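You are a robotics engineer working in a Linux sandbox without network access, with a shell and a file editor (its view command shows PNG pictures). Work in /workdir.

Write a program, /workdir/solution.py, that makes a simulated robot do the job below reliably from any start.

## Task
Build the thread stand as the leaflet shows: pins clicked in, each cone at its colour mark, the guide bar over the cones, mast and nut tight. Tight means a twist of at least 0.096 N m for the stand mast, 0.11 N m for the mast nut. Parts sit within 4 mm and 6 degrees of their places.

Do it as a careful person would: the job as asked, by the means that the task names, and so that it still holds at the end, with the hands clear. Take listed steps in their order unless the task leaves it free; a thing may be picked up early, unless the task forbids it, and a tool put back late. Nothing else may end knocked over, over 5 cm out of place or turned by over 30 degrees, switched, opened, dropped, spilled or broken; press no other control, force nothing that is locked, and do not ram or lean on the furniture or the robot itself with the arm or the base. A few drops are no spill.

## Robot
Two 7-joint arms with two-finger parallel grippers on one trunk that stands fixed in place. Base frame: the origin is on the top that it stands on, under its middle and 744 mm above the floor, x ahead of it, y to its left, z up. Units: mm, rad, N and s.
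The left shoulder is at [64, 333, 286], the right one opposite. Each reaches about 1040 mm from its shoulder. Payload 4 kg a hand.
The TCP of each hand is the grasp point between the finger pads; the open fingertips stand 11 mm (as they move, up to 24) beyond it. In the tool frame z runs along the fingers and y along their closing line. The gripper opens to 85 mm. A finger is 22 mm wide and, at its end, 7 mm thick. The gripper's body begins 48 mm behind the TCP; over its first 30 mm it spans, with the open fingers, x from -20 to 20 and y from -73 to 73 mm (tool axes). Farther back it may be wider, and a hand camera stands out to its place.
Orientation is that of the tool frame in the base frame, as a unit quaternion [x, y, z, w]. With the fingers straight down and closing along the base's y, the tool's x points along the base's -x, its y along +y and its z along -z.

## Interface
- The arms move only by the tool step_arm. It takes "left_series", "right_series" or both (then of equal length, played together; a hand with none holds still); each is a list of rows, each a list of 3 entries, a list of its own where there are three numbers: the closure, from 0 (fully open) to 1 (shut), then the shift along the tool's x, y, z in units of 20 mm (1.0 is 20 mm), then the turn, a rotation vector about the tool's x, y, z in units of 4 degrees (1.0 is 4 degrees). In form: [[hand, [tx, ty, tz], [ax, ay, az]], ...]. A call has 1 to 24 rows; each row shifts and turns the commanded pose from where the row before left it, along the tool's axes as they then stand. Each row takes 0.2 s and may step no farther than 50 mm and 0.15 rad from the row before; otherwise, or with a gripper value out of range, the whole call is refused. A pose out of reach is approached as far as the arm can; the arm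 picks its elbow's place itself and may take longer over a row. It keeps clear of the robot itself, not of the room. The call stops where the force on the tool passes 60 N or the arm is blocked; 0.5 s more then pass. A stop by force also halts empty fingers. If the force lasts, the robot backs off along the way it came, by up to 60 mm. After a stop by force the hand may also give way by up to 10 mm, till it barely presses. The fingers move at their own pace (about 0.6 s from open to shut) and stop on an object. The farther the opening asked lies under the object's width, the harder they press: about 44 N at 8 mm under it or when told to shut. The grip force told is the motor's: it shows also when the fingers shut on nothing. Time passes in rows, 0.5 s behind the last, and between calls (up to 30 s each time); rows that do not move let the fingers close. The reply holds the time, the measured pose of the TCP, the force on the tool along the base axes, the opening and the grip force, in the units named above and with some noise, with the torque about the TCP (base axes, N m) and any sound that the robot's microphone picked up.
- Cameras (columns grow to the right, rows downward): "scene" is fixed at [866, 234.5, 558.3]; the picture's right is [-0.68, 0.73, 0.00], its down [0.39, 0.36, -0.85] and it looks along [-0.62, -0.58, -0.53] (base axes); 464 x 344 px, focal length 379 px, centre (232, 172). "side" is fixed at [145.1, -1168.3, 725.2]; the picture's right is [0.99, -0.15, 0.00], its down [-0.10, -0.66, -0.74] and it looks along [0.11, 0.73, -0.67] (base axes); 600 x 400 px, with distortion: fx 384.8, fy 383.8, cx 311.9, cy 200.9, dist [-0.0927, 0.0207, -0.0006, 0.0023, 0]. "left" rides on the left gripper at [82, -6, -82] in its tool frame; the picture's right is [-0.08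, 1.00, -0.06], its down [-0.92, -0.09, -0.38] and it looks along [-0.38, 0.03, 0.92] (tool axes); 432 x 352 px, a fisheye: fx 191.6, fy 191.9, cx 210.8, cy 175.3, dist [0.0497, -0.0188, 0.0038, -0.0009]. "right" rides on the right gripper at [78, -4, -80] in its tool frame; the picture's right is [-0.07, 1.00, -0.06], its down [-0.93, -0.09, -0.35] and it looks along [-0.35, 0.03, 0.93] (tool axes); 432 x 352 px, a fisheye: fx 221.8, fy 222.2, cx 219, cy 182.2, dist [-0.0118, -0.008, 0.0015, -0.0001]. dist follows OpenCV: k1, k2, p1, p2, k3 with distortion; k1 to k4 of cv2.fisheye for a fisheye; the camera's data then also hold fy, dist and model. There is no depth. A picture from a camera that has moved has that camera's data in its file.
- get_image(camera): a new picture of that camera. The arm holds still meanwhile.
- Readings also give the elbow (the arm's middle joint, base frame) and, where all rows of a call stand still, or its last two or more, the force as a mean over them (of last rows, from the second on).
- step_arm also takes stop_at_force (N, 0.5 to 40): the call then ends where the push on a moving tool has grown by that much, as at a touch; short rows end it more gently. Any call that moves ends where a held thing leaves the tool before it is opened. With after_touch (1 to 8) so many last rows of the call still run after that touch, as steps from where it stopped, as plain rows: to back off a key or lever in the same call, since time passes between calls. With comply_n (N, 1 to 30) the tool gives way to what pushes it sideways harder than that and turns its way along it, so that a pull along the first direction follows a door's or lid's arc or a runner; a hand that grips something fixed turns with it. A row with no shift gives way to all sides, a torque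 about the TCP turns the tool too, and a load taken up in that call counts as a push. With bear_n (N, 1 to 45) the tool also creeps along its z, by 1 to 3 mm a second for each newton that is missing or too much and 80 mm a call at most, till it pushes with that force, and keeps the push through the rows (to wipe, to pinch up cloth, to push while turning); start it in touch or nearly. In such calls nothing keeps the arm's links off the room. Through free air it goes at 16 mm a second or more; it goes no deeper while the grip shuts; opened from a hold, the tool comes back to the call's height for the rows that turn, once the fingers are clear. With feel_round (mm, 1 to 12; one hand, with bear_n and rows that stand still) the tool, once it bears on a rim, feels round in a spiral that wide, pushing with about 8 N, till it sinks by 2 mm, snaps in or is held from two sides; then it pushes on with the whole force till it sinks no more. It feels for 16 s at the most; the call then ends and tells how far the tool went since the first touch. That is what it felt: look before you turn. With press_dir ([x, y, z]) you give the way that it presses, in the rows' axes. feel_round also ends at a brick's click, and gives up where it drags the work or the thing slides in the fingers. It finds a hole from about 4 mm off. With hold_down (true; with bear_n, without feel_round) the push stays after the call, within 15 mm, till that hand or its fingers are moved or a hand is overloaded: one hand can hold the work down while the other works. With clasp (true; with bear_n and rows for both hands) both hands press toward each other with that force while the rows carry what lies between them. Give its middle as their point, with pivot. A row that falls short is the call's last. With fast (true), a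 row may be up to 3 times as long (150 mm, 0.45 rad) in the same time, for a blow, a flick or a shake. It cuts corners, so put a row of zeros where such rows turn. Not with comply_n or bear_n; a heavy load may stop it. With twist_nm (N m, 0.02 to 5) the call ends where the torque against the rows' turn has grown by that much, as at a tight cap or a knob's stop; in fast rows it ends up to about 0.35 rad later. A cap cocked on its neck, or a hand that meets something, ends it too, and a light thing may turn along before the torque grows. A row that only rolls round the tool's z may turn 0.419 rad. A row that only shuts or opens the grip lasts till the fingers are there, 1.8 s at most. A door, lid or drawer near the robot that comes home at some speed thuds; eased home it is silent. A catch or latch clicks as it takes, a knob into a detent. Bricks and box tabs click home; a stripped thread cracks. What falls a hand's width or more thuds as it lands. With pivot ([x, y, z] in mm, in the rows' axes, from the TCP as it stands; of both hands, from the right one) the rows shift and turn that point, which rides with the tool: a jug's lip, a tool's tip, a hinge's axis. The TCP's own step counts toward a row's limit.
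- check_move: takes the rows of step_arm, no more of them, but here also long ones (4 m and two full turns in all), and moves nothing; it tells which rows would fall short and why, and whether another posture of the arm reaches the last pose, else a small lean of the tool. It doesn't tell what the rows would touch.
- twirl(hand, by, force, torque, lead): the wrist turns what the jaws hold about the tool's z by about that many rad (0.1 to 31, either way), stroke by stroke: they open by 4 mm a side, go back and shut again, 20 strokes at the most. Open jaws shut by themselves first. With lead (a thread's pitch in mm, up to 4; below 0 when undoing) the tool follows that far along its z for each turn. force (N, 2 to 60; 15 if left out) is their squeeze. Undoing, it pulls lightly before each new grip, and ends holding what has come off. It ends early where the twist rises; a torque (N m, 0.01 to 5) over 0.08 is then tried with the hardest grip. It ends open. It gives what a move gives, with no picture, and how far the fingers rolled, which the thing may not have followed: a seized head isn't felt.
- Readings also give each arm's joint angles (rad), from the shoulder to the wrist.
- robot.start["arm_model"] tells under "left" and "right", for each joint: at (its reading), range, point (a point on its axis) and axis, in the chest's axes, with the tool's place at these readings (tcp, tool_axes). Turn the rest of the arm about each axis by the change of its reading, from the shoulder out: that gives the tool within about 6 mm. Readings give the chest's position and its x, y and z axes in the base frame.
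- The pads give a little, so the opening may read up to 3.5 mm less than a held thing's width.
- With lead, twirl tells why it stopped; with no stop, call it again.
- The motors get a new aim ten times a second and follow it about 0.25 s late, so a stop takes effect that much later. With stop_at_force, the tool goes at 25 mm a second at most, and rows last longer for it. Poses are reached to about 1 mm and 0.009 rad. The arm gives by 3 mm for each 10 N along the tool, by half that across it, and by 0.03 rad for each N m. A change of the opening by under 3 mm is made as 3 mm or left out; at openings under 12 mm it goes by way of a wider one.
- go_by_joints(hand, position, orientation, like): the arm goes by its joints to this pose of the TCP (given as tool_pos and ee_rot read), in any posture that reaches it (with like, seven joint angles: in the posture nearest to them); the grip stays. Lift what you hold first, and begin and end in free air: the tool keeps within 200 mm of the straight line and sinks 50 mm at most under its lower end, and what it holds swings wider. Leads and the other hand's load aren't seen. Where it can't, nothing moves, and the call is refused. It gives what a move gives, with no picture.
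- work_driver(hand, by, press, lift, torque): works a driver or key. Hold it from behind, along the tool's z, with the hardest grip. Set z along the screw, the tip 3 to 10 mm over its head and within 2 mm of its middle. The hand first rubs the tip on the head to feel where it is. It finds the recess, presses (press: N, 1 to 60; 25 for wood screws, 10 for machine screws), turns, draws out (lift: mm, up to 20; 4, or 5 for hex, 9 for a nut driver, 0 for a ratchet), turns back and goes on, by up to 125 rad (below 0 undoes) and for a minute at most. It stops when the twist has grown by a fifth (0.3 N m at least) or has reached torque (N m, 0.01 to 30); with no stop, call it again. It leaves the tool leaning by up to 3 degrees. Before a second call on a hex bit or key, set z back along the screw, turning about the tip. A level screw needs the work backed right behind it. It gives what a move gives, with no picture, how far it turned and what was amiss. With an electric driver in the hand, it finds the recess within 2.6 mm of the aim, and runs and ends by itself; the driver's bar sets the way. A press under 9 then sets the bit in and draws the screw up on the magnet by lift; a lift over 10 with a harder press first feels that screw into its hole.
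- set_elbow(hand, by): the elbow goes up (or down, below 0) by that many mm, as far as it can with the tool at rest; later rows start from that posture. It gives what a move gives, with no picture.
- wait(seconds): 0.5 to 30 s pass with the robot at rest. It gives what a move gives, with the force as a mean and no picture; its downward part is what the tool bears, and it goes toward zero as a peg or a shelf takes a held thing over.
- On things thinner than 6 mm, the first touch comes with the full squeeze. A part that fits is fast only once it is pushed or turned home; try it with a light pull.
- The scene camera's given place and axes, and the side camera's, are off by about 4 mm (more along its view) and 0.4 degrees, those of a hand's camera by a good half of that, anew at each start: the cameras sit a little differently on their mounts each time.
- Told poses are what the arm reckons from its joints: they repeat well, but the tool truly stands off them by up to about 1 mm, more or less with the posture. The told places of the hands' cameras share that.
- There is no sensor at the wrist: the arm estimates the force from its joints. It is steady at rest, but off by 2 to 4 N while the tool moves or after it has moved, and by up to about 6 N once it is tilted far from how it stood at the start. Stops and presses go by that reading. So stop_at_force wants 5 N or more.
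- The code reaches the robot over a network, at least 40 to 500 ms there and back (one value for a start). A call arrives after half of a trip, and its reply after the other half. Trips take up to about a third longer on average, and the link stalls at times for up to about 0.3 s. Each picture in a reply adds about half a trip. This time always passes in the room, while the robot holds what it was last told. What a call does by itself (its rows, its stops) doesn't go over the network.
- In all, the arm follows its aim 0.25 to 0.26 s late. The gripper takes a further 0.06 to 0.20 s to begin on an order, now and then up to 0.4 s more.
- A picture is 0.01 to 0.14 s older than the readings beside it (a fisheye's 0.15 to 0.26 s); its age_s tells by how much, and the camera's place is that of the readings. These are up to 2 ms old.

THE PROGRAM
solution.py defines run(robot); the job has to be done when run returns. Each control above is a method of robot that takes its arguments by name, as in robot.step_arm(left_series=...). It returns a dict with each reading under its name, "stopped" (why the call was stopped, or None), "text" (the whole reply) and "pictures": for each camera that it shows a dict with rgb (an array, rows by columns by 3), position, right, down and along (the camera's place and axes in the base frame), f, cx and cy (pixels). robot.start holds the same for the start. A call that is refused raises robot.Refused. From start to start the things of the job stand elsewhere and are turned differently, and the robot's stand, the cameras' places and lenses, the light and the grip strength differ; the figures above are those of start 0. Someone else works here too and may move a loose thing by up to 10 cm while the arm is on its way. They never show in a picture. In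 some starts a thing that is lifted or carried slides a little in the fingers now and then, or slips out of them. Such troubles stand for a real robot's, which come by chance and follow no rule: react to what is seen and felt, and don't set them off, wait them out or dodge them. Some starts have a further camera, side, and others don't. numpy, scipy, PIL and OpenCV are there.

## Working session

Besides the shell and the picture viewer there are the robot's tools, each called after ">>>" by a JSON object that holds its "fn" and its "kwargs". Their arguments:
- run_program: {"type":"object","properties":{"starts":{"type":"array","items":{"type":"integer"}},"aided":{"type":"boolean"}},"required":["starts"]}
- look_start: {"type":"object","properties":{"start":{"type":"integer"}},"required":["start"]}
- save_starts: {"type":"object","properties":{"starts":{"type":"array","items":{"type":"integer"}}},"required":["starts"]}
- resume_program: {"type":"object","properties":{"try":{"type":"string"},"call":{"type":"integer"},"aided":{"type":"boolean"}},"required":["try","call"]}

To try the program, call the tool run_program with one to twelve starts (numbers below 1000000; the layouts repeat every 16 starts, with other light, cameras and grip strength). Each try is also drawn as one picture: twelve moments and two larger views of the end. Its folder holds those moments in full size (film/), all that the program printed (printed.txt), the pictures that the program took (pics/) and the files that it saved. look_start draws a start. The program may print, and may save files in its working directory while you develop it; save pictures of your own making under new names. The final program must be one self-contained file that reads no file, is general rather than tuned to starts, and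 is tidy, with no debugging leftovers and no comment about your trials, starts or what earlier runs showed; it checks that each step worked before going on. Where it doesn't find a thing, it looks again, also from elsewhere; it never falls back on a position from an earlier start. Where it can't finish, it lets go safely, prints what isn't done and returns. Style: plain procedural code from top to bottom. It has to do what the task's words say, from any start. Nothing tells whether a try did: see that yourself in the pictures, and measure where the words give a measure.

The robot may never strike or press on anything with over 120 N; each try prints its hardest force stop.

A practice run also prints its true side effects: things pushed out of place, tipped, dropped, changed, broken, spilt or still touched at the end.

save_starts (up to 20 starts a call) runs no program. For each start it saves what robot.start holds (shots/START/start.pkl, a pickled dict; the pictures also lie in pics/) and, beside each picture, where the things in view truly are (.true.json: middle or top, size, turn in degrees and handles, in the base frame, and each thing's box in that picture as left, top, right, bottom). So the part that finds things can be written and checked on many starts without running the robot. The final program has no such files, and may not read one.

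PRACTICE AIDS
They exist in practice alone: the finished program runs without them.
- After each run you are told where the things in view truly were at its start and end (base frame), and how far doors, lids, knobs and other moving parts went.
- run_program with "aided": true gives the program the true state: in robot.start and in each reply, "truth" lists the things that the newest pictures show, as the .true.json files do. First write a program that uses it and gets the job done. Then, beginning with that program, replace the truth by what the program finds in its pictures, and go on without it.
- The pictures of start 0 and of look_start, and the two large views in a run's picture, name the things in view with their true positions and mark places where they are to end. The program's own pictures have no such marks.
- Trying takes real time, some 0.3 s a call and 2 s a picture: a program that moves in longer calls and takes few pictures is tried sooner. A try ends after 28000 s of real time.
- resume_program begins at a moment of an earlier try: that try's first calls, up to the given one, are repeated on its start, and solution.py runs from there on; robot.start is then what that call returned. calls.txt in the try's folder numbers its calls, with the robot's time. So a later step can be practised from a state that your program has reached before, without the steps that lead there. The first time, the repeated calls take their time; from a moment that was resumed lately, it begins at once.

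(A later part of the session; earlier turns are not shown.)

>>> {"fn": "run_program", "kwargs": {"starts": [84,85,86,87,88,89,90,91,92,93,94,95]}}

```text
start 84: the program ran to its end; ended at 1254 s after 715 calls; force stops 0; side effects: none; picture: runs/030_start84/film.png
truly, at the start (base frame, mm): thread stand base middle [197.0, 309.0, 16.0], turned 98.0 degrees; felt pad middle [289.0, -53.0, 11.0], turned -80.0 degrees; cone holder middle [254.0, -105.0, 26.0], turned -92.0 degrees; blue thread cone middle [272.0, 536.0, 53.0], turned -169.0 degrees; felt pad middle [274.0, 30.0, 11.0], turned -80.0 degrees; cone holder middle [236.0, -37.0, 26.0], turned 111.0 degrees; white thread cone middle [205.0, 621.0, 53.0], turned -174.0 degrees; felt pad middle [368.0, -39.0, 11.0], turned -80.0 degrees; cone holder middle [212.0, 17.0, 26.0], turned 28.0 degrees; red thread cone middle [282.0, 601.0, 53.0], turned -21.0 degrees; felt pad middle [353.0, 44.0, 11.0], turned -80.0 degrees; cone holder middle [210.0, 63.0, 26.0], turned -86.0 degrees; yellow thread cone middle [212.0, 552.0, 53.0], turned -140.0 degrees; thread guide bar middle [191.0, 696.0, 18.0], turned -4.0 degrees; spool pin middle [167.0, -124.0, 51.0], turned -143.0 degrees; spool pin middle [156.0, -65.0, 51.0], turned 30.0 degrees
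truly, at the end (base frame, mm): thread stand base middle [197.0, 309.0, 16.0], turned 98.0 degrees; felt pad middle [180.0, 428.0, 24.0], turned -60.0 degrees; blue thread cone middle [215.0, 190.0, 75.0], turned 139.0 degrees; felt pad middle [215.0, 190.0, 24.0], turned -112.0 degrees; white thread cone middle [205.0, 261.0, 75.0], turned 33.0 degrees; felt pad middle [190.0, 357.0, 24.0], turned 19.0 degrees; cone holder middle [180.0, 427.0, 48.0], turned 127.0 degrees; red thread cone middle [191.0, 357.0, 75.0], turned 2.0 degrees; felt pad middle [205.0, 260.0, 24.0], turned -102.0 degrees; cone holder middle [215.0, 191.0, 48.0], turned -58.0 degrees; yellow thread cone middle [180.0, 427.0, 75.0], turned -161.0 degrees; thread guide bar middle [198.0, 309.0, 192.0], turned -79.0 degrees; spool pin middle [205.0, 261.0, 49.0], turned 68.0 degrees; spool pin middle [215.0, 190.0, 49.0], turned -2.0 degrees; spool pin middle [180.0, 427.0, 49.0], turned -93.0 degrees; stand mast middle [197.0, 309.0, 113.0], turned -128.0 degrees
The thread stand is built.

start 85: the program ran to its end; ended at 1382 s after 743 calls; force stops 0; side effects: none; picture: runs/030_start85/film.png
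truly, at the start (base frame, mm): thread stand base middle [201.0, -376.0, 11.0], turned 80.0 degrees; felt pad middle [172.0, -735.0, 5.0], turned -103.0 degrees; cone holder middle [83.0, -754.0, 21.0], turned 179.0 degrees; blue thread cone middle [295.0, -118.0, 49.0], turned 78.0 degrees; felt pad middle [192.0, -649.0, 5.0], turned -103.0 degrees; cone holder middle [104.0, -714.0, 21.0], turned -93.0 degrees; white thread cone middle [313.0, -8.0, 49.0], turned 97.0 degrees; felt pad middle [255.0, -754.0, 5.0], turned -103.0 degrees; cone holder middle [127.0, -632.0, 21.0], turned -59.0 degrees; red thread cone middle [408.0, -38.0, 49.0], turned 13.0 degrees; felt pad middle [274.0, -668.0, 5.0], turned -103.0 degrees; cone holder middle [121.0, -579.0, 21.0], turned 179.0 degrees; yellow thread cone middle [375.0, -125.0, 49.0], turned -47.0 degrees; thread guide bar middle [342.0, 49.0, 12.0], turned 159.0 degrees; spool pin middle [6.0, -742.0, 47.0], turned 179.0 degrees; spool pin middle [62.0, -685.0, 47.0], turned 147.0 degrees
truly, at the end (base frame, mm): thread stand base middle [201.0, -376.0, 11.0], turned 80.0 degrees; felt pad middle [222.0, -252.0, 19.0], turned 3.0 degrees; cone holder middle [222.0, -252.0, 44.0], turned -52.0 degrees; blue thread cone middle [179.0, -501.0, 72.0], turned -19.0 degrees; felt pad middle [179.0, -499.0, 19.0], turned -97.0 degrees; cone holder middle [178.0, -500.0, 44.0], turned -58.0 degrees; white thread cone middle [190.0, -425.0, 72.0], turned -7.0 degrees; felt pad middle [210.0, -326.0, 19.0], turned -8.0 degrees; cone holder middle [191.0, -426.0, 44.0], turned -33.0 degrees; red thread cone middle [210.0, -327.0, 72.0], turned 3.0 degrees; felt pad middle [191.0, -426.0, 19.0], turned -74.0 degrees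; cone holder middle [209.0, -326.0, 44.0], turned -86.0 degrees; yellow thread cone middle [221.0, -252.0, 72.0], turned -130.0 degrees; thread guide bar middle [201.0, -376.0, 195.0], turned 80.0 degrees; spool pin middle [222.0, -252.0, 45.0], turned -56.0 degrees; spool pin middle [192.0, -426.0, 45.0], turned -178.0 degrees
Setback with the cone: the cone is not in the fingers
The thread stand is built.

start 86: the program ran to its end; ended at 1447 s after 762 calls; force stops 2, the hardest at 60 N; side effects: none; picture: runs/030_start86/film.png
truly, at the start (base frame, mm): thread stand base middle [222.0, 341.0, 10.0], turned 100.0 degrees; felt pad middle [311.0, -3.0, 4.0], turned -78.0 degrees; cone holder middle [264.0, -43.0, 20.0], turned 11.0 degrees; blue thread cone middle [303.0, 633.0, 47.0], turned 46.0 degrees; felt pad middle [293.0, 80.0, 4.0], turned -78.0 degrees; cone holder middle [222.0, -19.0, 20.0], turned -145.0 degrees; white thread cone middle [188.0, 710.0, 47.0], turned -64.0 degrees; felt pad middle [390.0, 14.0, 4.0], turned -78.0 degrees; cone holder middle [214.0, 63.0, 20.0], turned -28.0 degrees; red thread cone middle [287.0, 696.0, 47.0], turned 101.0 degrees; felt pad middle [372.0, 97.0, 4.0], turned -78.0 degrees; cone holder middle [228.0, 128.0, 20.0], turned -175.0 degrees; yellow thread cone middle [210.0, 617.0, 47.0], turned 110.0 degrees; thread guide bar middle [167.0, 768.0, 11.0], turned -169.0 degrees; spool pin middle [210.0, -72.0, 45.0], turned -53.0 degrees; spool pin middle [157.0, -16.0, 45.0], turned -149.0 degrees
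truly, at the end (base frame, mm): thread stand base middle [222.0, 341.0, 10.0], turned 100.0 degrees; felt pad middle [200.0, 459.0, 18.0], turned 63.0 degrees; cone holder middle [231.0, 293.0, 41.0], turned 35.0 degrees; blue thread cone middle [244.0, 222.0, 69.0], turned -33.0 degrees; felt pad middle [214.0, 389.0, 18.0], turned 37.0 degrees; cone holder middle [200.0, 459.0, 41.0], turned -118.0 degrees; white thread cone middle [232.0, 293.0, 69.0], turned -175.0 degrees; felt pad middle [231.0, 293.0, 18.0], turned -65.0 degrees; cone holder middle [244.0, 223.0, 41.0], turned -49.0 degrees; red thread cone middle [213.0, 389.0, 69.0], turned 96.0 degrees; felt pad middle [244.0, 223.0, 18.0], turned -83.0 degrees; cone holder middle [213.0, 389.0, 41.0], turned -75.0 degrees; yellow thread cone middle [200.0, 458.0, 69.0], turned 105.0 degrees; thread guide bar middle [222.0, 342.0, 186.0], turned -79.0 degrees; spool pin middle [200.0, 459.0, 43.0], turned 59.0 degrees; spool pin middle [231.0, 293.0, 43.0], turned -93.0 degrees
Setback with the pad: the arm was stopped on its way
Setback with the bar: the bar is not in the fingers
The thread stand is built.

start 87: the program ran to its end; ended at 1626 s after 793 calls; force stops 0; side effects: none; picture: runs/030_start87/film.png
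truly, at the start (base frame, mm): thread stand base middle [248.0, 299.0, 10.0], turned 96.0 degrees; felt pad middle [339.0, -41.0, 4.0], turned -76.0 degrees; cone holder middle [272.0, -89.0, 20.0], turned 79.0 degrees; blue thread cone middle [263.0, 557.0, 48.0], turned -77.0 degrees; felt pad middle [318.0, 43.0, 4.0], turned -76.0 degrees; cone holder middle [274.0, -38.0, 20.0], turned 103.0 degrees; white thread cone middle [246.0, 629.0, 48.0], turned -119.0 degrees; felt pad middle [419.0, -21.0, 4.0], turned -76.0 degrees; cone holder middle [240.0, -6.0, 20.0], turned 85.0 degrees; red thread cone middle [168.0, 539.0, 48.0], turned -74.0 degrees; felt pad middle [398.0, 63.0, 4.0], turned -76.0 degrees; cone holder middle [246.0, 87.0, 20.0], turned 154.0 degrees; yellow thread cone middle [142.0, 600.0, 48.0], turned 99.0 degrees; thread guide bar middle [122.0, 683.0, 9.0], turned 1.0 degrees; spool pin middle [220.0, -121.0, 45.0], turned 140.0 degrees; spool pin middle [205.0, -62.0, 45.0], turned 23.0 degrees
truly, at the end (base frame, mm): thread stand base middle [248.0, 299.0, 10.0], turned 96.0 degrees; felt pad middle [235.0, 420.0, 18.0], turned -18.0 degrees; cone holder middle [262.0, 177.0, 42.0], turned 119.0 degrees; blue thread cone middle [262.0, 177.0, 70.0], turned -160.0 degrees; felt pad middle [263.0, 177.0, 18.0], turned -70.0 degrees; cone holder middle [254.0, 250.0, 42.0], turned 119.0 degrees; white thread cone middle [253.0, 250.0, 70.0], turned 142.0 degrees; felt pad middle [254.0, 249.0, 18.0], turned -69.0 degrees; cone holder middle [234.0, 420.0, 42.0], turned 105.0 degrees; red thread cone middle [242.0, 348.0, 70.0], turned -97.0 degrees; felt pad middle [244.0, 348.0, 18.0], turned 21.0 degrees; cone holder middle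 [243.0, 348.0, 42.0], turned -96.0 degrees; yellow thread cone middle [235.0, 420.0, 70.0], turned 60.0 degrees; thread guide bar middle [249.0, 299.0, 189.0], turned -84.0 degrees; spool pin middle [262.0, 177.0, 43.0], turned 178.0 degrees; spool pin middle [235.0, 420.0, 43.0], turned 121.0 degrees
The thread stand is built.

start 88: the program ran to its end; ended at 1633 s after 887 calls; force stops 0; side effects: none; picture: runs/030_start88/film.png
truly, at the start (base frame, mm): thread stand base middle [214.0, 307.0, 17.0], turned 102.0 degrees; felt pad middle [340.0, -28.0, 11.0], turned -78.0 degrees; cone holder middle [260.0, -95.0, 27.0], turned -52.0 degrees; blue thread cone middle [263.0, 695.0, 56.0], turned 101.0 degrees; felt pad middle [322.0, 59.0, 11.0], turned -78.0 degrees; cone holder middle [233.0, -31.0, 27.0], turned -83.0 degrees; white thread cone middle [203.0, 530.0, 56.0], turned 44.0 degrees; felt pad middle [422.0, -11.0, 11.0], turned -78.0 degrees; cone holder middle [243.0, 20.0, 27.0], turned 80.0 degrees; red thread cone middle [166.0, 650.0, 56.0], turned 95.0 degrees; felt pad middle [405.0, 76.0, 11.0], turned -78.0 degrees; cone holder middle [230.0, 75.0, 27.0], turned -21.0 degrees; yellow thread cone middle [272.0, 587.0, 56.0], turned 48.0 degrees; thread guide bar middle [143.0, 713.0, 19.0], turned 19.0 degrees; spool pin middle [213.0, -105.0, 53.0], turned -132.0 degrees; spool pin middle [201.0, -43.0, 53.0], turned -62.0 degrees
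truly, at the end (base frame, mm): thread stand base middle [214.0, 307.0, 17.0], turned 102.0 degrees; felt pad middle [188.0, 430.0, 25.0], turned 28.0 degrees; cone holder middle [225.0, 257.0, 50.0], turned -87.0 degrees; blue thread cone middle [242.0, 184.0, 79.0], turned 8.0 degrees; felt pad middle [203.0, 357.0, 25.0], turned 19.0 degrees; cone holder middle [188.0, 429.0, 50.0], turned -58.0 degrees; white thread cone middle [225.0, 258.0, 79.0], turned -48.0 degrees; felt pad middle [225.0, 256.0, 25.0], turned -66.0 degrees; cone holder middle [242.0, 184.0, 50.0], turned 179.0 degrees; red thread cone middle [204.0, 357.0, 79.0], turned 78.0 degrees; felt pad middle [241.0, 184.0, 25.0], turned -72.0 degrees; cone holder middle [204.0, 357.0, 50.0], turned -40.0 degrees; yellow thread cone middle [187.0, 429.0, 79.0], turned -105.0 degrees; thread guide bar middle [215.0, 307.0, 201.0], turned -77.0 degrees; spool pin middle [241.0, 184.0, 52.0], turned -19.0 degrees; spool pin middle [188.0, 430.0, 52.0], turned 178.0 degrees
Setback with the mast: the mast is not in the fingers
Setback with the holder: the holder is not in the fingers
Setback with the cone: the cone is not where it was
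Setback with the bar: the bar slid in the fingers
The thread stand is built.

start 89: the program ran to its end; ended at 1332 s after 784 calls; force stops 0; side effects: none; picture: runs/030_start89/film.png
truly, at the start (base frame, mm): thread stand base middle [303.0, -620.0, 9.0], turned 85.0 degrees; felt pad middle [380.0, -956.0, 3.0], turned -87.0 degrees; cone holder middle [320.0, -1001.0, 19.0], turned 78.0 degrees; blue thread cone middle [427.0, -249.0, 46.0], turned 50.0 degrees; felt pad middle [375.0, -872.0, 3.0], turned -87.0 degrees; cone holder middle [283.0, -951.0, 19.0], turned -69.0 degrees; white thread cone middle [439.0, -313.0, 46.0], turned 97.0 degrees; felt pad middle [459.0, -951.0, 3.0], turned -87.0 degrees; cone holder middle [292.0, -896.0, 19.0], turned 160.0 degrees; red thread cone middle [364.0, -306.0, 46.0], turned -146.0 degrees; felt pad middle [455.0, -868.0, 3.0], turned -87.0 degrees; cone holder middle [314.0, -828.0, 19.0], turned 139.0 degrees; yellow thread cone middle [338.0, -228.0, 46.0], turned -24.0 degrees; thread guide bar middle [345.0, -155.0, 10.0], turned 170.0 degrees; spool pin middle [271.0, -1018.0, 43.0], turned 55.0 degrees; spool pin middle [247.0, -951.0, 43.0], turned 40.0 degrees
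truly, at the end (base frame, mm): thread stand base middle [304.0, -619.0, 9.0], turned 85.0 degrees; felt pad middle [315.0, -501.0, 16.0], turned -26.0 degrees; cone holder middle [308.0, -570.0, 40.0], turned 108.0 degrees; blue thread cone middle [294.0, -737.0, 67.0], turned -30.0 degrees; felt pad middle [294.0, -738.0, 16.0], turned -107.0 degrees; cone holder middle [315.0, -500.0, 40.0], turned -104.0 degrees; white thread cone middle [301.0, -667.0, 67.0], turned 62.0 degrees; felt pad middle [300.0, -668.0, 16.0], turned 14.0 degrees; cone holder middle [294.0, -738.0, 40.0], turned -116.0 degrees; red thread cone middle [309.0, -571.0, 67.0], turned 133.0 degrees; felt pad middle [309.0, -571.0, 16.0], turned -88.0 degrees; cone holder middle [300.0, -667.0, 40.0], turned 150.0 degrees; yellow thread cone middle [315.0, -500.0, 67.0], turned -89.0 degrees; thread guide bar middle [305.0, -619.0, 183.0], turned 85.0 degrees; spool pin middle [300.0, -667.0, 41.0], turned 170.0 degrees; spool pin middle [315.0, -501.0, 41.0], turned 79.0 degrees
The thread stand is built.

start 90: the program ran to its end; ended at 1500 s after 886 calls; force stops 0; side effects: none; picture: runs/030_start90/film.png
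truly, at the start (base frame, mm): thread stand base middle [207.0, -474.0, 15.0], turned 92.0 degrees; felt pad middle [241.0, -817.0, 10.0], turned -89.0 degrees; cone holder middle [159.0, -881.0, 25.0], turned 89.0 degrees; blue thread cone middle [290.0, -92.0, 52.0], turned -159.0 degrees; felt pad middle [240.0, -733.0, 10.0], turned -89.0 degrees; cone holder middle [165.0, -814.0, 25.0], turned 6.0 degrees; white thread cone middle [221.0, -183.0, 52.0], turned 89.0 degrees; felt pad middle [321.0, -815.0, 10.0], turned -89.0 degrees; cone holder middle [174.0, -755.0, 25.0], turned 41.0 degrees; red thread cone middle [320.0, -182.0, 52.0], turned 53.0 degrees; felt pad middle [319.0, -732.0, 10.0], turned -89.0 degrees; cone holder middle [187.0, -688.0, 25.0], turned -86.0 degrees; yellow thread cone middle [229.0, -96.0, 52.0], turned 163.0 degrees; thread guide bar middle [230.0, -35.0, 16.0], turned 11.0 degrees; spool pin middle [111.0, -866.0, 49.0], turned 57.0 degrees; spool pin middle [110.0, -807.0, 49.0], turned 143.0 degrees
truly, at the end (base frame, mm): thread stand base middle [207.0, -474.0, 15.0], turned 92.0 degrees; felt pad middle [205.0, -427.0, 22.0], turned 16.0 degrees; cone holder middle [203.0, -356.0, 46.0], turned 113.0 degrees; blue thread cone middle [212.0, -593.0, 73.0], turned 96.0 degrees; felt pad middle [203.0, -356.0, 22.0], turned 16.0 degrees; cone holder middle [211.0, -593.0, 46.0], turned 35.0 degrees; white thread cone middle [208.0, -522.0, 73.0], turned -45.0 degrees; felt pad middle [208.0, -522.0, 22.0], turned 19.0 degrees; cone holder middle [208.0, -522.0, 46.0], turned 71.0 degrees; red thread cone middle [206.0, -426.0, 73.0], turned 69.0 degrees; felt pad middle [210.0, -593.0, 22.0], turned -70.0 degrees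; cone holder middle [206.0, -427.0, 46.0], turned 32.0 degrees; yellow thread cone middle [203.0, -356.0, 73.0], turned 136.0 degrees; thread guide bar middle [207.0, -475.0, 189.0], turned -87.0 degrees; spool pin middle [208.0, -522.0, 47.0], turned -99.0 degrees; spool pin middle [206.0, -426.0, 47.0], turned -96.0 degrees
Setback with the pin: the pin slid in the fingers
Setback with the pin: the pin is not on its seat
Setback with the pad: the pad is not in the fingers
Setback with the pad: the pad is not in the fingers
The thread stand is built.

start 91: the program ran to its end; ended at 1381 s after 802 calls; force stops 0; side effects: none; picture: runs/030_start91/film.png
truly, at the start (base frame, mm): thread stand base middle [241.0, -376.0, 16.0], turned 88.0 degrees; felt pad middle [247.0, -752.0, 10.0], turned -92.0 degrees; cone holder middle [146.0, -782.0, 26.0], turned -16.0 degrees; blue thread cone middle [343.0, -98.0, 55.0], turned 134.0 degrees; felt pad middle [250.0, -662.0, 10.0], turned -92.0 degrees; cone holder middle [186.0, -746.0, 26.0], turned -113.0 degrees; white thread cone middle [340.0, -24.0, 55.0], turned 149.0 degrees; felt pad middle [333.0, -755.0, 10.0], turned -92.0 degrees; cone holder middle [149.0, -683.0, 26.0], turned -130.0 degrees; red thread cone middle [233.0, -144.0, 55.0], turned 148.0 degrees; felt pad middle [336.0, -665.0, 10.0], turned -92.0 degrees; cone holder middle [196.0, -597.0, 26.0], turned 76.0 degrees; yellow thread cone middle [237.0, -19.0, 55.0], turned -107.0 degrees; thread guide bar middle [233.0, 47.0, 17.0], turned -4.0 degrees; spool pin middle [104.0, -798.0, 53.0], turned 131.0 degrees; spool pin middle [106.0, -735.0, 53.0], turned -57.0 degrees
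truly, at the end (base frame, mm): thread stand base middle [241.0, -376.0, 16.0], turned 88.0 degrees; felt pad middle [246.0, -249.0, 24.0], turned -19.0 degrees; cone holder middle [246.0, -248.0, 49.0], turned 5.0 degrees; blue thread cone middle [235.0, -503.0, 78.0], turned 41.0 degrees; felt pad middle [236.0, -504.0, 24.0], turned -78.0 degrees; cone holder middle [243.0, -324.0, 49.0], turned 31.0 degrees; white thread cone middle [238.0, -427.0, 78.0], turned 57.0 degrees; felt pad middle [240.0, -428.0, 24.0], turned -79.0 degrees; cone holder middle [236.0, -504.0, 49.0], turned -176.0 degrees; red thread cone middle [243.0, -325.0, 78.0], turned 147.0 degrees; felt pad middle [243.0, -325.0, 24.0], turned -34.0 degrees; cone holder middle [238.0, -428.0, 49.0], turned 89.0 degrees; yellow thread cone middle [246.0, -248.0, 78.0], turned -125.0 degrees; thread guide bar middle [241.0, -377.0, 203.0], turned -95.0 degrees; spool pin middle [239.0, -428.0, 51.0], turned 173.0 degrees; spool pin middle [236.0, -504.0, 51.0], turned -14.0 degrees
Setback with the holder: the fingers did not close on the holder
The thread stand is built.

start 92: the program ran to its end; ended at 1839 s after 1112 calls; force stops 0; side effects: none; picture: runs/030_start92/film.png
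truly, at the start (base frame, mm): thread stand base middle [198.0, 324.0, 13.0], turned 103.0 degrees; felt pad middle [295.0, -32.0, 7.0], turned -82.0 degrees; cone holder middle [219.0, -83.0, 23.0], turned 80.0 degrees; blue thread cone middle [222.0, 594.0, 51.0], turned 63.0 degrees; felt pad middle [284.0, 54.0, 7.0], turned -82.0 degrees; cone holder middle [240.0, -33.0, 23.0], turned -175.0 degrees; white thread cone middle [300.0, 718.0, 51.0], turned -94.0 degrees; felt pad middle [378.0, -21.0, 7.0], turned -82.0 degrees; cone holder middle [231.0, 33.0, 23.0], turned 95.0 degrees; red thread cone middle [201.0, 691.0, 51.0], turned -119.0 degrees; felt pad middle [366.0, 66.0, 7.0], turned -82.0 degrees; cone holder middle [181.0, 89.0, 23.0], turned -171.0 degrees; yellow thread cone middle [291.0, 596.0, 51.0], turned -7.0 degrees; thread guide bar middle [186.0, 778.0, 14.0], turned 12.0 degrees; spool pin middle [166.0, -100.0, 49.0], turned -158.0 degrees; spool pin middle [157.0, -39.0, 49.0], turned -139.0 degrees
truly, at the end (base frame, mm): thread stand base middle [198.0, 324.0, 13.0], turned 103.0 degrees; felt pad middle [225.0, 204.0, 20.0], turned -83.0 degrees; cone holder middle [225.0, 203.0, 45.0], turned 81.0 degrees; blue thread cone middle [225.0, 204.0, 73.0], turned -18.0 degrees; felt pad middle [170.0, 446.0, 20.0], turned 15.0 degrees; cone holder middle [186.0, 373.0, 45.0], turned -12.0 degrees; white thread cone middle [208.0, 276.0, 73.0], turned 174.0 degrees; felt pad middle [209.0, 275.0, 20.0], turned -73.0 degrees; cone holder middle [208.0, 275.0, 45.0], turned 123.0 degrees; red thread cone middle [185.0, 373.0, 73.0], turned -62.0 degrees; felt pad middle [186.0, 373.0, 20.0], turned -2.0 degrees; cone holder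 middle [170.0, 445.0, 45.0], turned -128.0 degrees; yellow thread cone middle [170.0, 445.0, 73.0], turned -9.0 degrees; thread guide bar middle [198.0, 324.0, 195.0], turned -75.0 degrees; spool pin middle [187.0, 373.0, 47.0], turned -39.0 degrees; spool pin middle [209.0, 275.0, 47.0], turned -81.0 degrees
Setback with the pin: the pin is not in the fingers
Setback with the pin: the pin is not in the fingers
Setback with the pin: the pin is not in the fingers
Setback with the pad: the pad is not in the fingers
Setback with the pad: the pad is not in the fingers
Setback with the cone: the cone is not in the fingers
Setback with the cone: the cone slid in the fingers
Setback with the bar: the bar slid in the fingers
The thread stand is built.

start 93: the program ran to its end; ended at 1276 s after 743 calls; force stops 0; side effects: none; picture: runs/030_start93/film.png
truly, at the start (base frame, mm): thread stand base middle [183.0, -395.0, 12.0], turned 86.0 degrees; felt pad middle [296.0, -750.0, 6.0], turned -94.0 degrees; cone holder middle [238.0, -774.0, 22.0], turned -69.0 degrees; blue thread cone middle [279.0, -136.0, 49.0], turned -78.0 degrees; felt pad middle [301.0, -664.0, 6.0], turned -94.0 degrees; cone holder middle [242.0, -723.0, 22.0], turned 2.0 degrees; white thread cone middle [289.0, -51.0, 49.0], turned 113.0 degrees; felt pad middle [377.0, -755.0, 6.0], turned -94.0 degrees; cone holder middle [209.0, -672.0, 22.0], turned 33.0 degrees; red thread cone middle [350.0, -145.0, 49.0], turned -77.0 degrees; felt pad middle [382.0, -670.0, 6.0], turned -94.0 degrees; cone holder middle [241.0, -623.0, 22.0], turned -45.0 degrees; yellow thread cone middle [380.0, -85.0, 49.0], turned 27.0 degrees; thread guide bar middle [292.0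, 37.0, 13.0], turned -15.0 degrees; spool pin middle [178.0, -792.0, 47.0], turned -24.0 degrees; spool pin middle [162.0, -729.0, 47.0], turned -62.0 degrees
truly, at the end (base frame, mm): thread stand base middle [183.0, -395.0, 12.0], turned 86.0 degrees; felt pad middle [191.0, -275.0, 19.0], turned -52.0 degrees; cone holder middle [179.0, -444.0, 44.0], turned -43.0 degrees; blue thread cone middle [174.0, -516.0, 71.0], turned 173.0 degrees; felt pad middle [174.0, -516.0, 19.0], turned -109.0 degrees; cone holder middle [186.0, -346.0, 44.0], turned 109.0 degrees; white thread cone middle [179.0, -443.0, 71.0], turned 20.0 degrees; felt pad middle [186.0, -346.0, 19.0], turned 47.0 degrees; cone holder middle [191.0, -274.0, 44.0], turned 114.0 degrees; red thread cone middle [185.0, -347.0, 71.0], turned -80.0 degrees; felt pad middle [179.0, -445.0, 19.0], turned -97.0 degrees; cone holder middle [174.0, -516.0, 44.0], turned -40.0 degrees; yellow thread cone middle [191.0, -274.0, 71.0], turned 8.0 degrees; thread guide bar middle [182.0, -395.0, 190.0], turned -93.0 degrees; spool pin middle [179.0, -444.0, 45.0], turned 1.0 degrees; spool pin middle [186.0, -346.0, 45.0], turned 39.0 degrees
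Setback with the holder: the holder is not where it was
The thread stand is built.

start 94: the program ran to its end; ended at 1702 s after 974 calls; force stops 0; side effects: none; picture: runs/030_start94/film.png
truly, at the start (base frame, mm): thread stand base middle [208.0, -412.0, 12.0], turned 78.0 degrees; felt pad middle [224.0, -781.0, 6.0], turned -93.0 degrees; cone holder middle [157.0, -822.0, 23.0], turned 169.0 degrees; blue thread cone middle [281.0, -152.0, 52.0], turned 132.0 degrees; felt pad middle [228.0, -692.0, 6.0], turned -93.0 degrees; cone holder middle [152.0, -752.0, 23.0], turned -48.0 degrees; white thread cone middle [277.0, -62.0, 52.0], turned -60.0 degrees; felt pad middle [309.0, -786.0, 6.0], turned -93.0 degrees; cone holder middle [131.0, -683.0, 23.0], turned 142.0 degrees; red thread cone middle [352.0, -91.0, 52.0], turned -132.0 degrees; felt pad middle [314.0, -696.0, 6.0], turned -93.0 degrees; cone holder middle [165.0, -633.0, 23.0], turned 102.0 degrees; yellow thread cone middle [366.0, -156.0, 52.0], turned -63.0 degrees; thread guide bar middle [291.0, 16.0, 14.0], turned 170.0 degrees; spool pin middle [79.0, -825.0, 49.0], turned 175.0 degrees; spool pin middle [82.0, -761.0, 49.0], turned -43.0 degrees
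truly, at the end (base frame, mm): thread stand base middle [208.0, -412.0, 12.0], turned 78.0 degrees; felt pad middle [234.0, -288.0, 20.0], turned -30.0 degrees; cone holder middle [218.0, -362.0, 46.0], turned -109.0 degrees; blue thread cone middle [183.0, -538.0, 75.0], turned 112.0 degrees; felt pad middle [183.0, -538.0, 20.0], turned -62.0 degrees; cone holder middle [198.0, -464.0, 46.0], turned -34.0 degrees; white thread cone middle [198.0, -463.0, 75.0], turned -147.0 degrees; felt pad middle [198.0, -463.0, 20.0], turned -90.0 degrees; cone holder middle [233.0, -287.0, 46.0], turned 169.0 degrees; red thread cone middle [219.0, -362.0, 75.0], turned -158.0 degrees; felt pad middle [218.0, -361.0, 20.0], turned 5.0 degrees; cone holder middle [183.0, -538.0, 46.0], turned 119.0 degrees; yellow thread cone middle [233.0, -287.0, 75.0], turned -74.0 degrees; thread guide bar middle [209.0, -412.0, 200.0], turned 80.0 degrees; spool pin middle [198.0, -463.0, 47.0], turned -152.0 degrees; spool pin middle [219.0, -361.0, 47.0], turned -1.0 degrees
Setback with the pin: the pin is not in the fingers
Setback with the holder: the holder is not in the fingers
Setback with the cone: the cone is not in the fingers
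The thread stand is built.

start 95: the program ran to its end; ended at 1677 s after 838 calls; force stops 0; side effects: none; picture: runs/030_start95/film.png
truly, at the start (base frame, mm): thread stand base middle [168.0, -394.0, 12.0], turned 87.0 degrees; felt pad middle [273.0, -773.0, 6.0], turned -83.0 degrees; cone holder middle [187.0, -827.0, 22.0], turned 21.0 degrees; blue thread cone middle [344.0, -34.0, 49.0], turned 35.0 degrees; felt pad middle [263.0, -688.0, 6.0], turned -83.0 degrees; cone holder middle [201.0, -757.0, 22.0], turned 20.0 degrees; white thread cone middle [263.0, -71.0, 49.0], turned -34.0 degrees; felt pad middle [354.0, -763.0, 6.0], turned -83.0 degrees; cone holder middle [170.0, -723.0, 22.0], turned 131.0 degrees; red thread cone middle [268.0, -144.0, 49.0], turned 136.0 degrees; felt pad middle [344.0, -678.0, 6.0], turned -83.0 degrees; cone holder middle [175.0, -642.0, 22.0], turned 116.0 degrees; yellow thread cone middle [336.0, -137.0, 49.0], turned 85.0 degrees; thread guide bar middle [251.0, 33.0, 13.0], turned 7.0 degrees; spool pin middle [145.0, -837.0, 47.0], turned -21.0 degrees; spool pin middle [138.0, -776.0, 47.0], turned 64.0 degrees
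truly, at the end (base frame, mm): thread stand base middle [168.0, -394.0, 12.0], turned 87.0 degrees; felt pad middle [174.0, -273.0, 19.0], turned 1.0 degrees; cone holder middle [163.0, -516.0, 43.0], turned -41.0 degrees; blue thread cone middle [162.0, -515.0, 71.0], turned -63.0 degrees; felt pad middle [167.0, -443.0, 19.0], turned -71.0 degrees; cone holder middle [166.0, -444.0, 43.0], turned 32.0 degrees; white thread cone middle [166.0, -443.0, 71.0], turned -126.0 degrees; felt pad middle [163.0, -516.0, 19.0], turned -86.0 degrees; cone holder middle [173.0, -273.0, 43.0], turned 158.0 degrees; red thread cone middle [170.0, -345.0, 71.0], turned 136.0 degrees; felt pad middle [171.0, -345.0, 19.0], turned 120.0 degrees; cone holder middle [171.0, -345.0, 43.0], turned -152.0 degrees; yellow thread cone middle [174.0, -273.0, 71.0], turned 83.0 degrees; thread guide bar middle [168.0, -394.0, 190.0], turned -92.0 degrees; spool pin middle [163.0, -516.0, 45.0], turned 7.0 degrees; spool pin middle [171.0, -345.0, 45.0], turned 166.0 degrees
Setback with the pad: the pad is not in the fingers
Setback with the cone: the cone is not where it was
Setback with the cone: the cone is not in the fingers
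The thread stand is built.
```

```bash
cd /workdir; ls; ls runs | tail -15; wc -l src/*; cat dev/build.sh; grep -n "DEV" src/[0-6]*.py | head -50
```

```text
dev
pics
runs
shots
solution.py
src
src_013
src_016
src_017
src_018
src_025
src_030
start0
027_start75
028_start72
029_start72
030_start84
030_start85
030_start86
030_start87
030_start88
030_start89
030_start90
030_start91
030_start92
030_start93
030_start94
030_start95
   42 src/0_head.py
  153 src/1_cam.py
  260 src/2_parts.py
  200 src/3_arm.py
  285 src/4_plan.py
  429 src/5_see.py
  324 src/6_job.py
   53 src/9_dev.py
 1746 total
cd /workdir && cat src/[0-9]*.py "$@" > solution.py && python -m py_compile solution.py && rm -rf __pycache__
src/3_arm.py:155:    trace(arm, reply)  # DEV
src/4_plan.py:104:    log("travel", place, "top", top, out, len(stops))  # DEV
src/4_plan.py:108:    fault(job, "carry", stops)  # DEV
src/5_see.py:23:    keep_view(arm, picture)  # DEV
src/5_see.py:35:            log("no view", place, why)  # DEV
src/5_see.py:124:    log("base", {k: v for k, v in base.items() if k not in ("outline", "axes")})  # DEV
src/5_see.py:188:    log("tray", tray["score"], (tray["origin"] - job["base"]["origin"]) @ job["base"]["axes"], has_rack)  # DEV
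src/5_see.py:214:        log("detect", kind, np.array([part["score"] for part in found]))  # DEV
src/5_see.py:219:    log("loose", [(part["kind"], part["origin"]) for part in job["loose"]])  # DEV
src/5_see.py:299:    log("examined", part["kind"], part["score"], part["origin"], part["axes"][:, 2], "bottom", part_bottom(part) - job["base"]["origin"][2], "black", black_foot(views, part), []); show(views[-1], part)  # DEV
src/5_see.py:349:            log("search", kind, zone["centre"], turn, [(round(g["score"], 2), g["origin"].round(), round(part_tilt(g))) for g in by_score(guesses)[:5]])  # DEV
src/5_see.py:369:    log("stand", new["score"], new["origin"] - old["origin"], np.degrees(rotation_vector(new["axes"] @ old["axes"].T)[2]))  # DEV
src/5_see.py:398:    log("held", seen["score"], (seen["origin"] - part["origin"]) @ arm["axes"], "free", slid["score"], (slid["origin"] - part["origin"]) @ arm["axes"], np.degrees(rotation_vector(slid["axes"] @ part["axes"].T)) @ arm["axes"]); show(view, seen, job["base"])  # DEV
src/5_see.py:417:        log("placed", low["score"], low["origin"] - part["origin"], np.degrees(rotation_vector(low["axes"] @ part["axes"].T)), "high", high["score"], high["origin"][2] - part["origin"][2]); show(views[-1], low)  # DEV
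src/6_job.py:36:    log("drag", plan["part"]["kind"], place, plan["way"])  # DEV
src/6_job.py:44:    log("dragged", arm["place"] - place)  # DEV
src/6_job.py:52:    log("plan", kind, plan["cost"], "lean", np.degrees(np.arcsin(axes[:, 0] @ part["axes"][:, 2])), "tilt", part_tilt(part), plan["to_seat"], plan["goal"]["origin"] - job["base"]["origin"])  # DEV
src/6_job.py:57:    log("hover", kind, seen["score"], seen["origin"] - part["origin"]); show(None, seen)  # DEV
src/6_job.py:69:        log("floor", arm["place"] - place)  # DEV
src/6_job.py:93:    log("gap", arm["gap"], width, arm["squeeze"])  # DEV
src/6_job.py:128:    fault(job, "slide")  # DEV
src/6_job.py:130:    fault(job, "offset"); fault(job, "hover")  # DEV
src/6_job.py:133:    log("off", carried(job)["origin"] - on_base(job, seat, entry))  # DEV
src/6_job.py:141:        log("depth", on_base(job, seat, entry)[2] - carried(job)["origin"][2], "over home", carried(job)["origin"] - on_base(job, seat, LEVELS[kind][2]))  # DEV
src/6_job.py:204:    log("pressed", np.degrees(np.arccos(-axes[2, 2])), arm["place"] + arm["axes"] @ tip - top, arm["clicks"], arm["force"][2] - rest)  # DEV
src/6_job.py:220:    log("skew", seen["score"], skew); show(views[-1], seen)  # DEV
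src/6_job.py:261:        log("=====", kind, seat, _); keep_job(job, kind, seat)  # DEV
src/6_job.py:279:            log("SETBACK", why)  # DEV
src/6_job.py:312:        log("marks", job["marks"]); DEVS["job"] = job  # DEV
```

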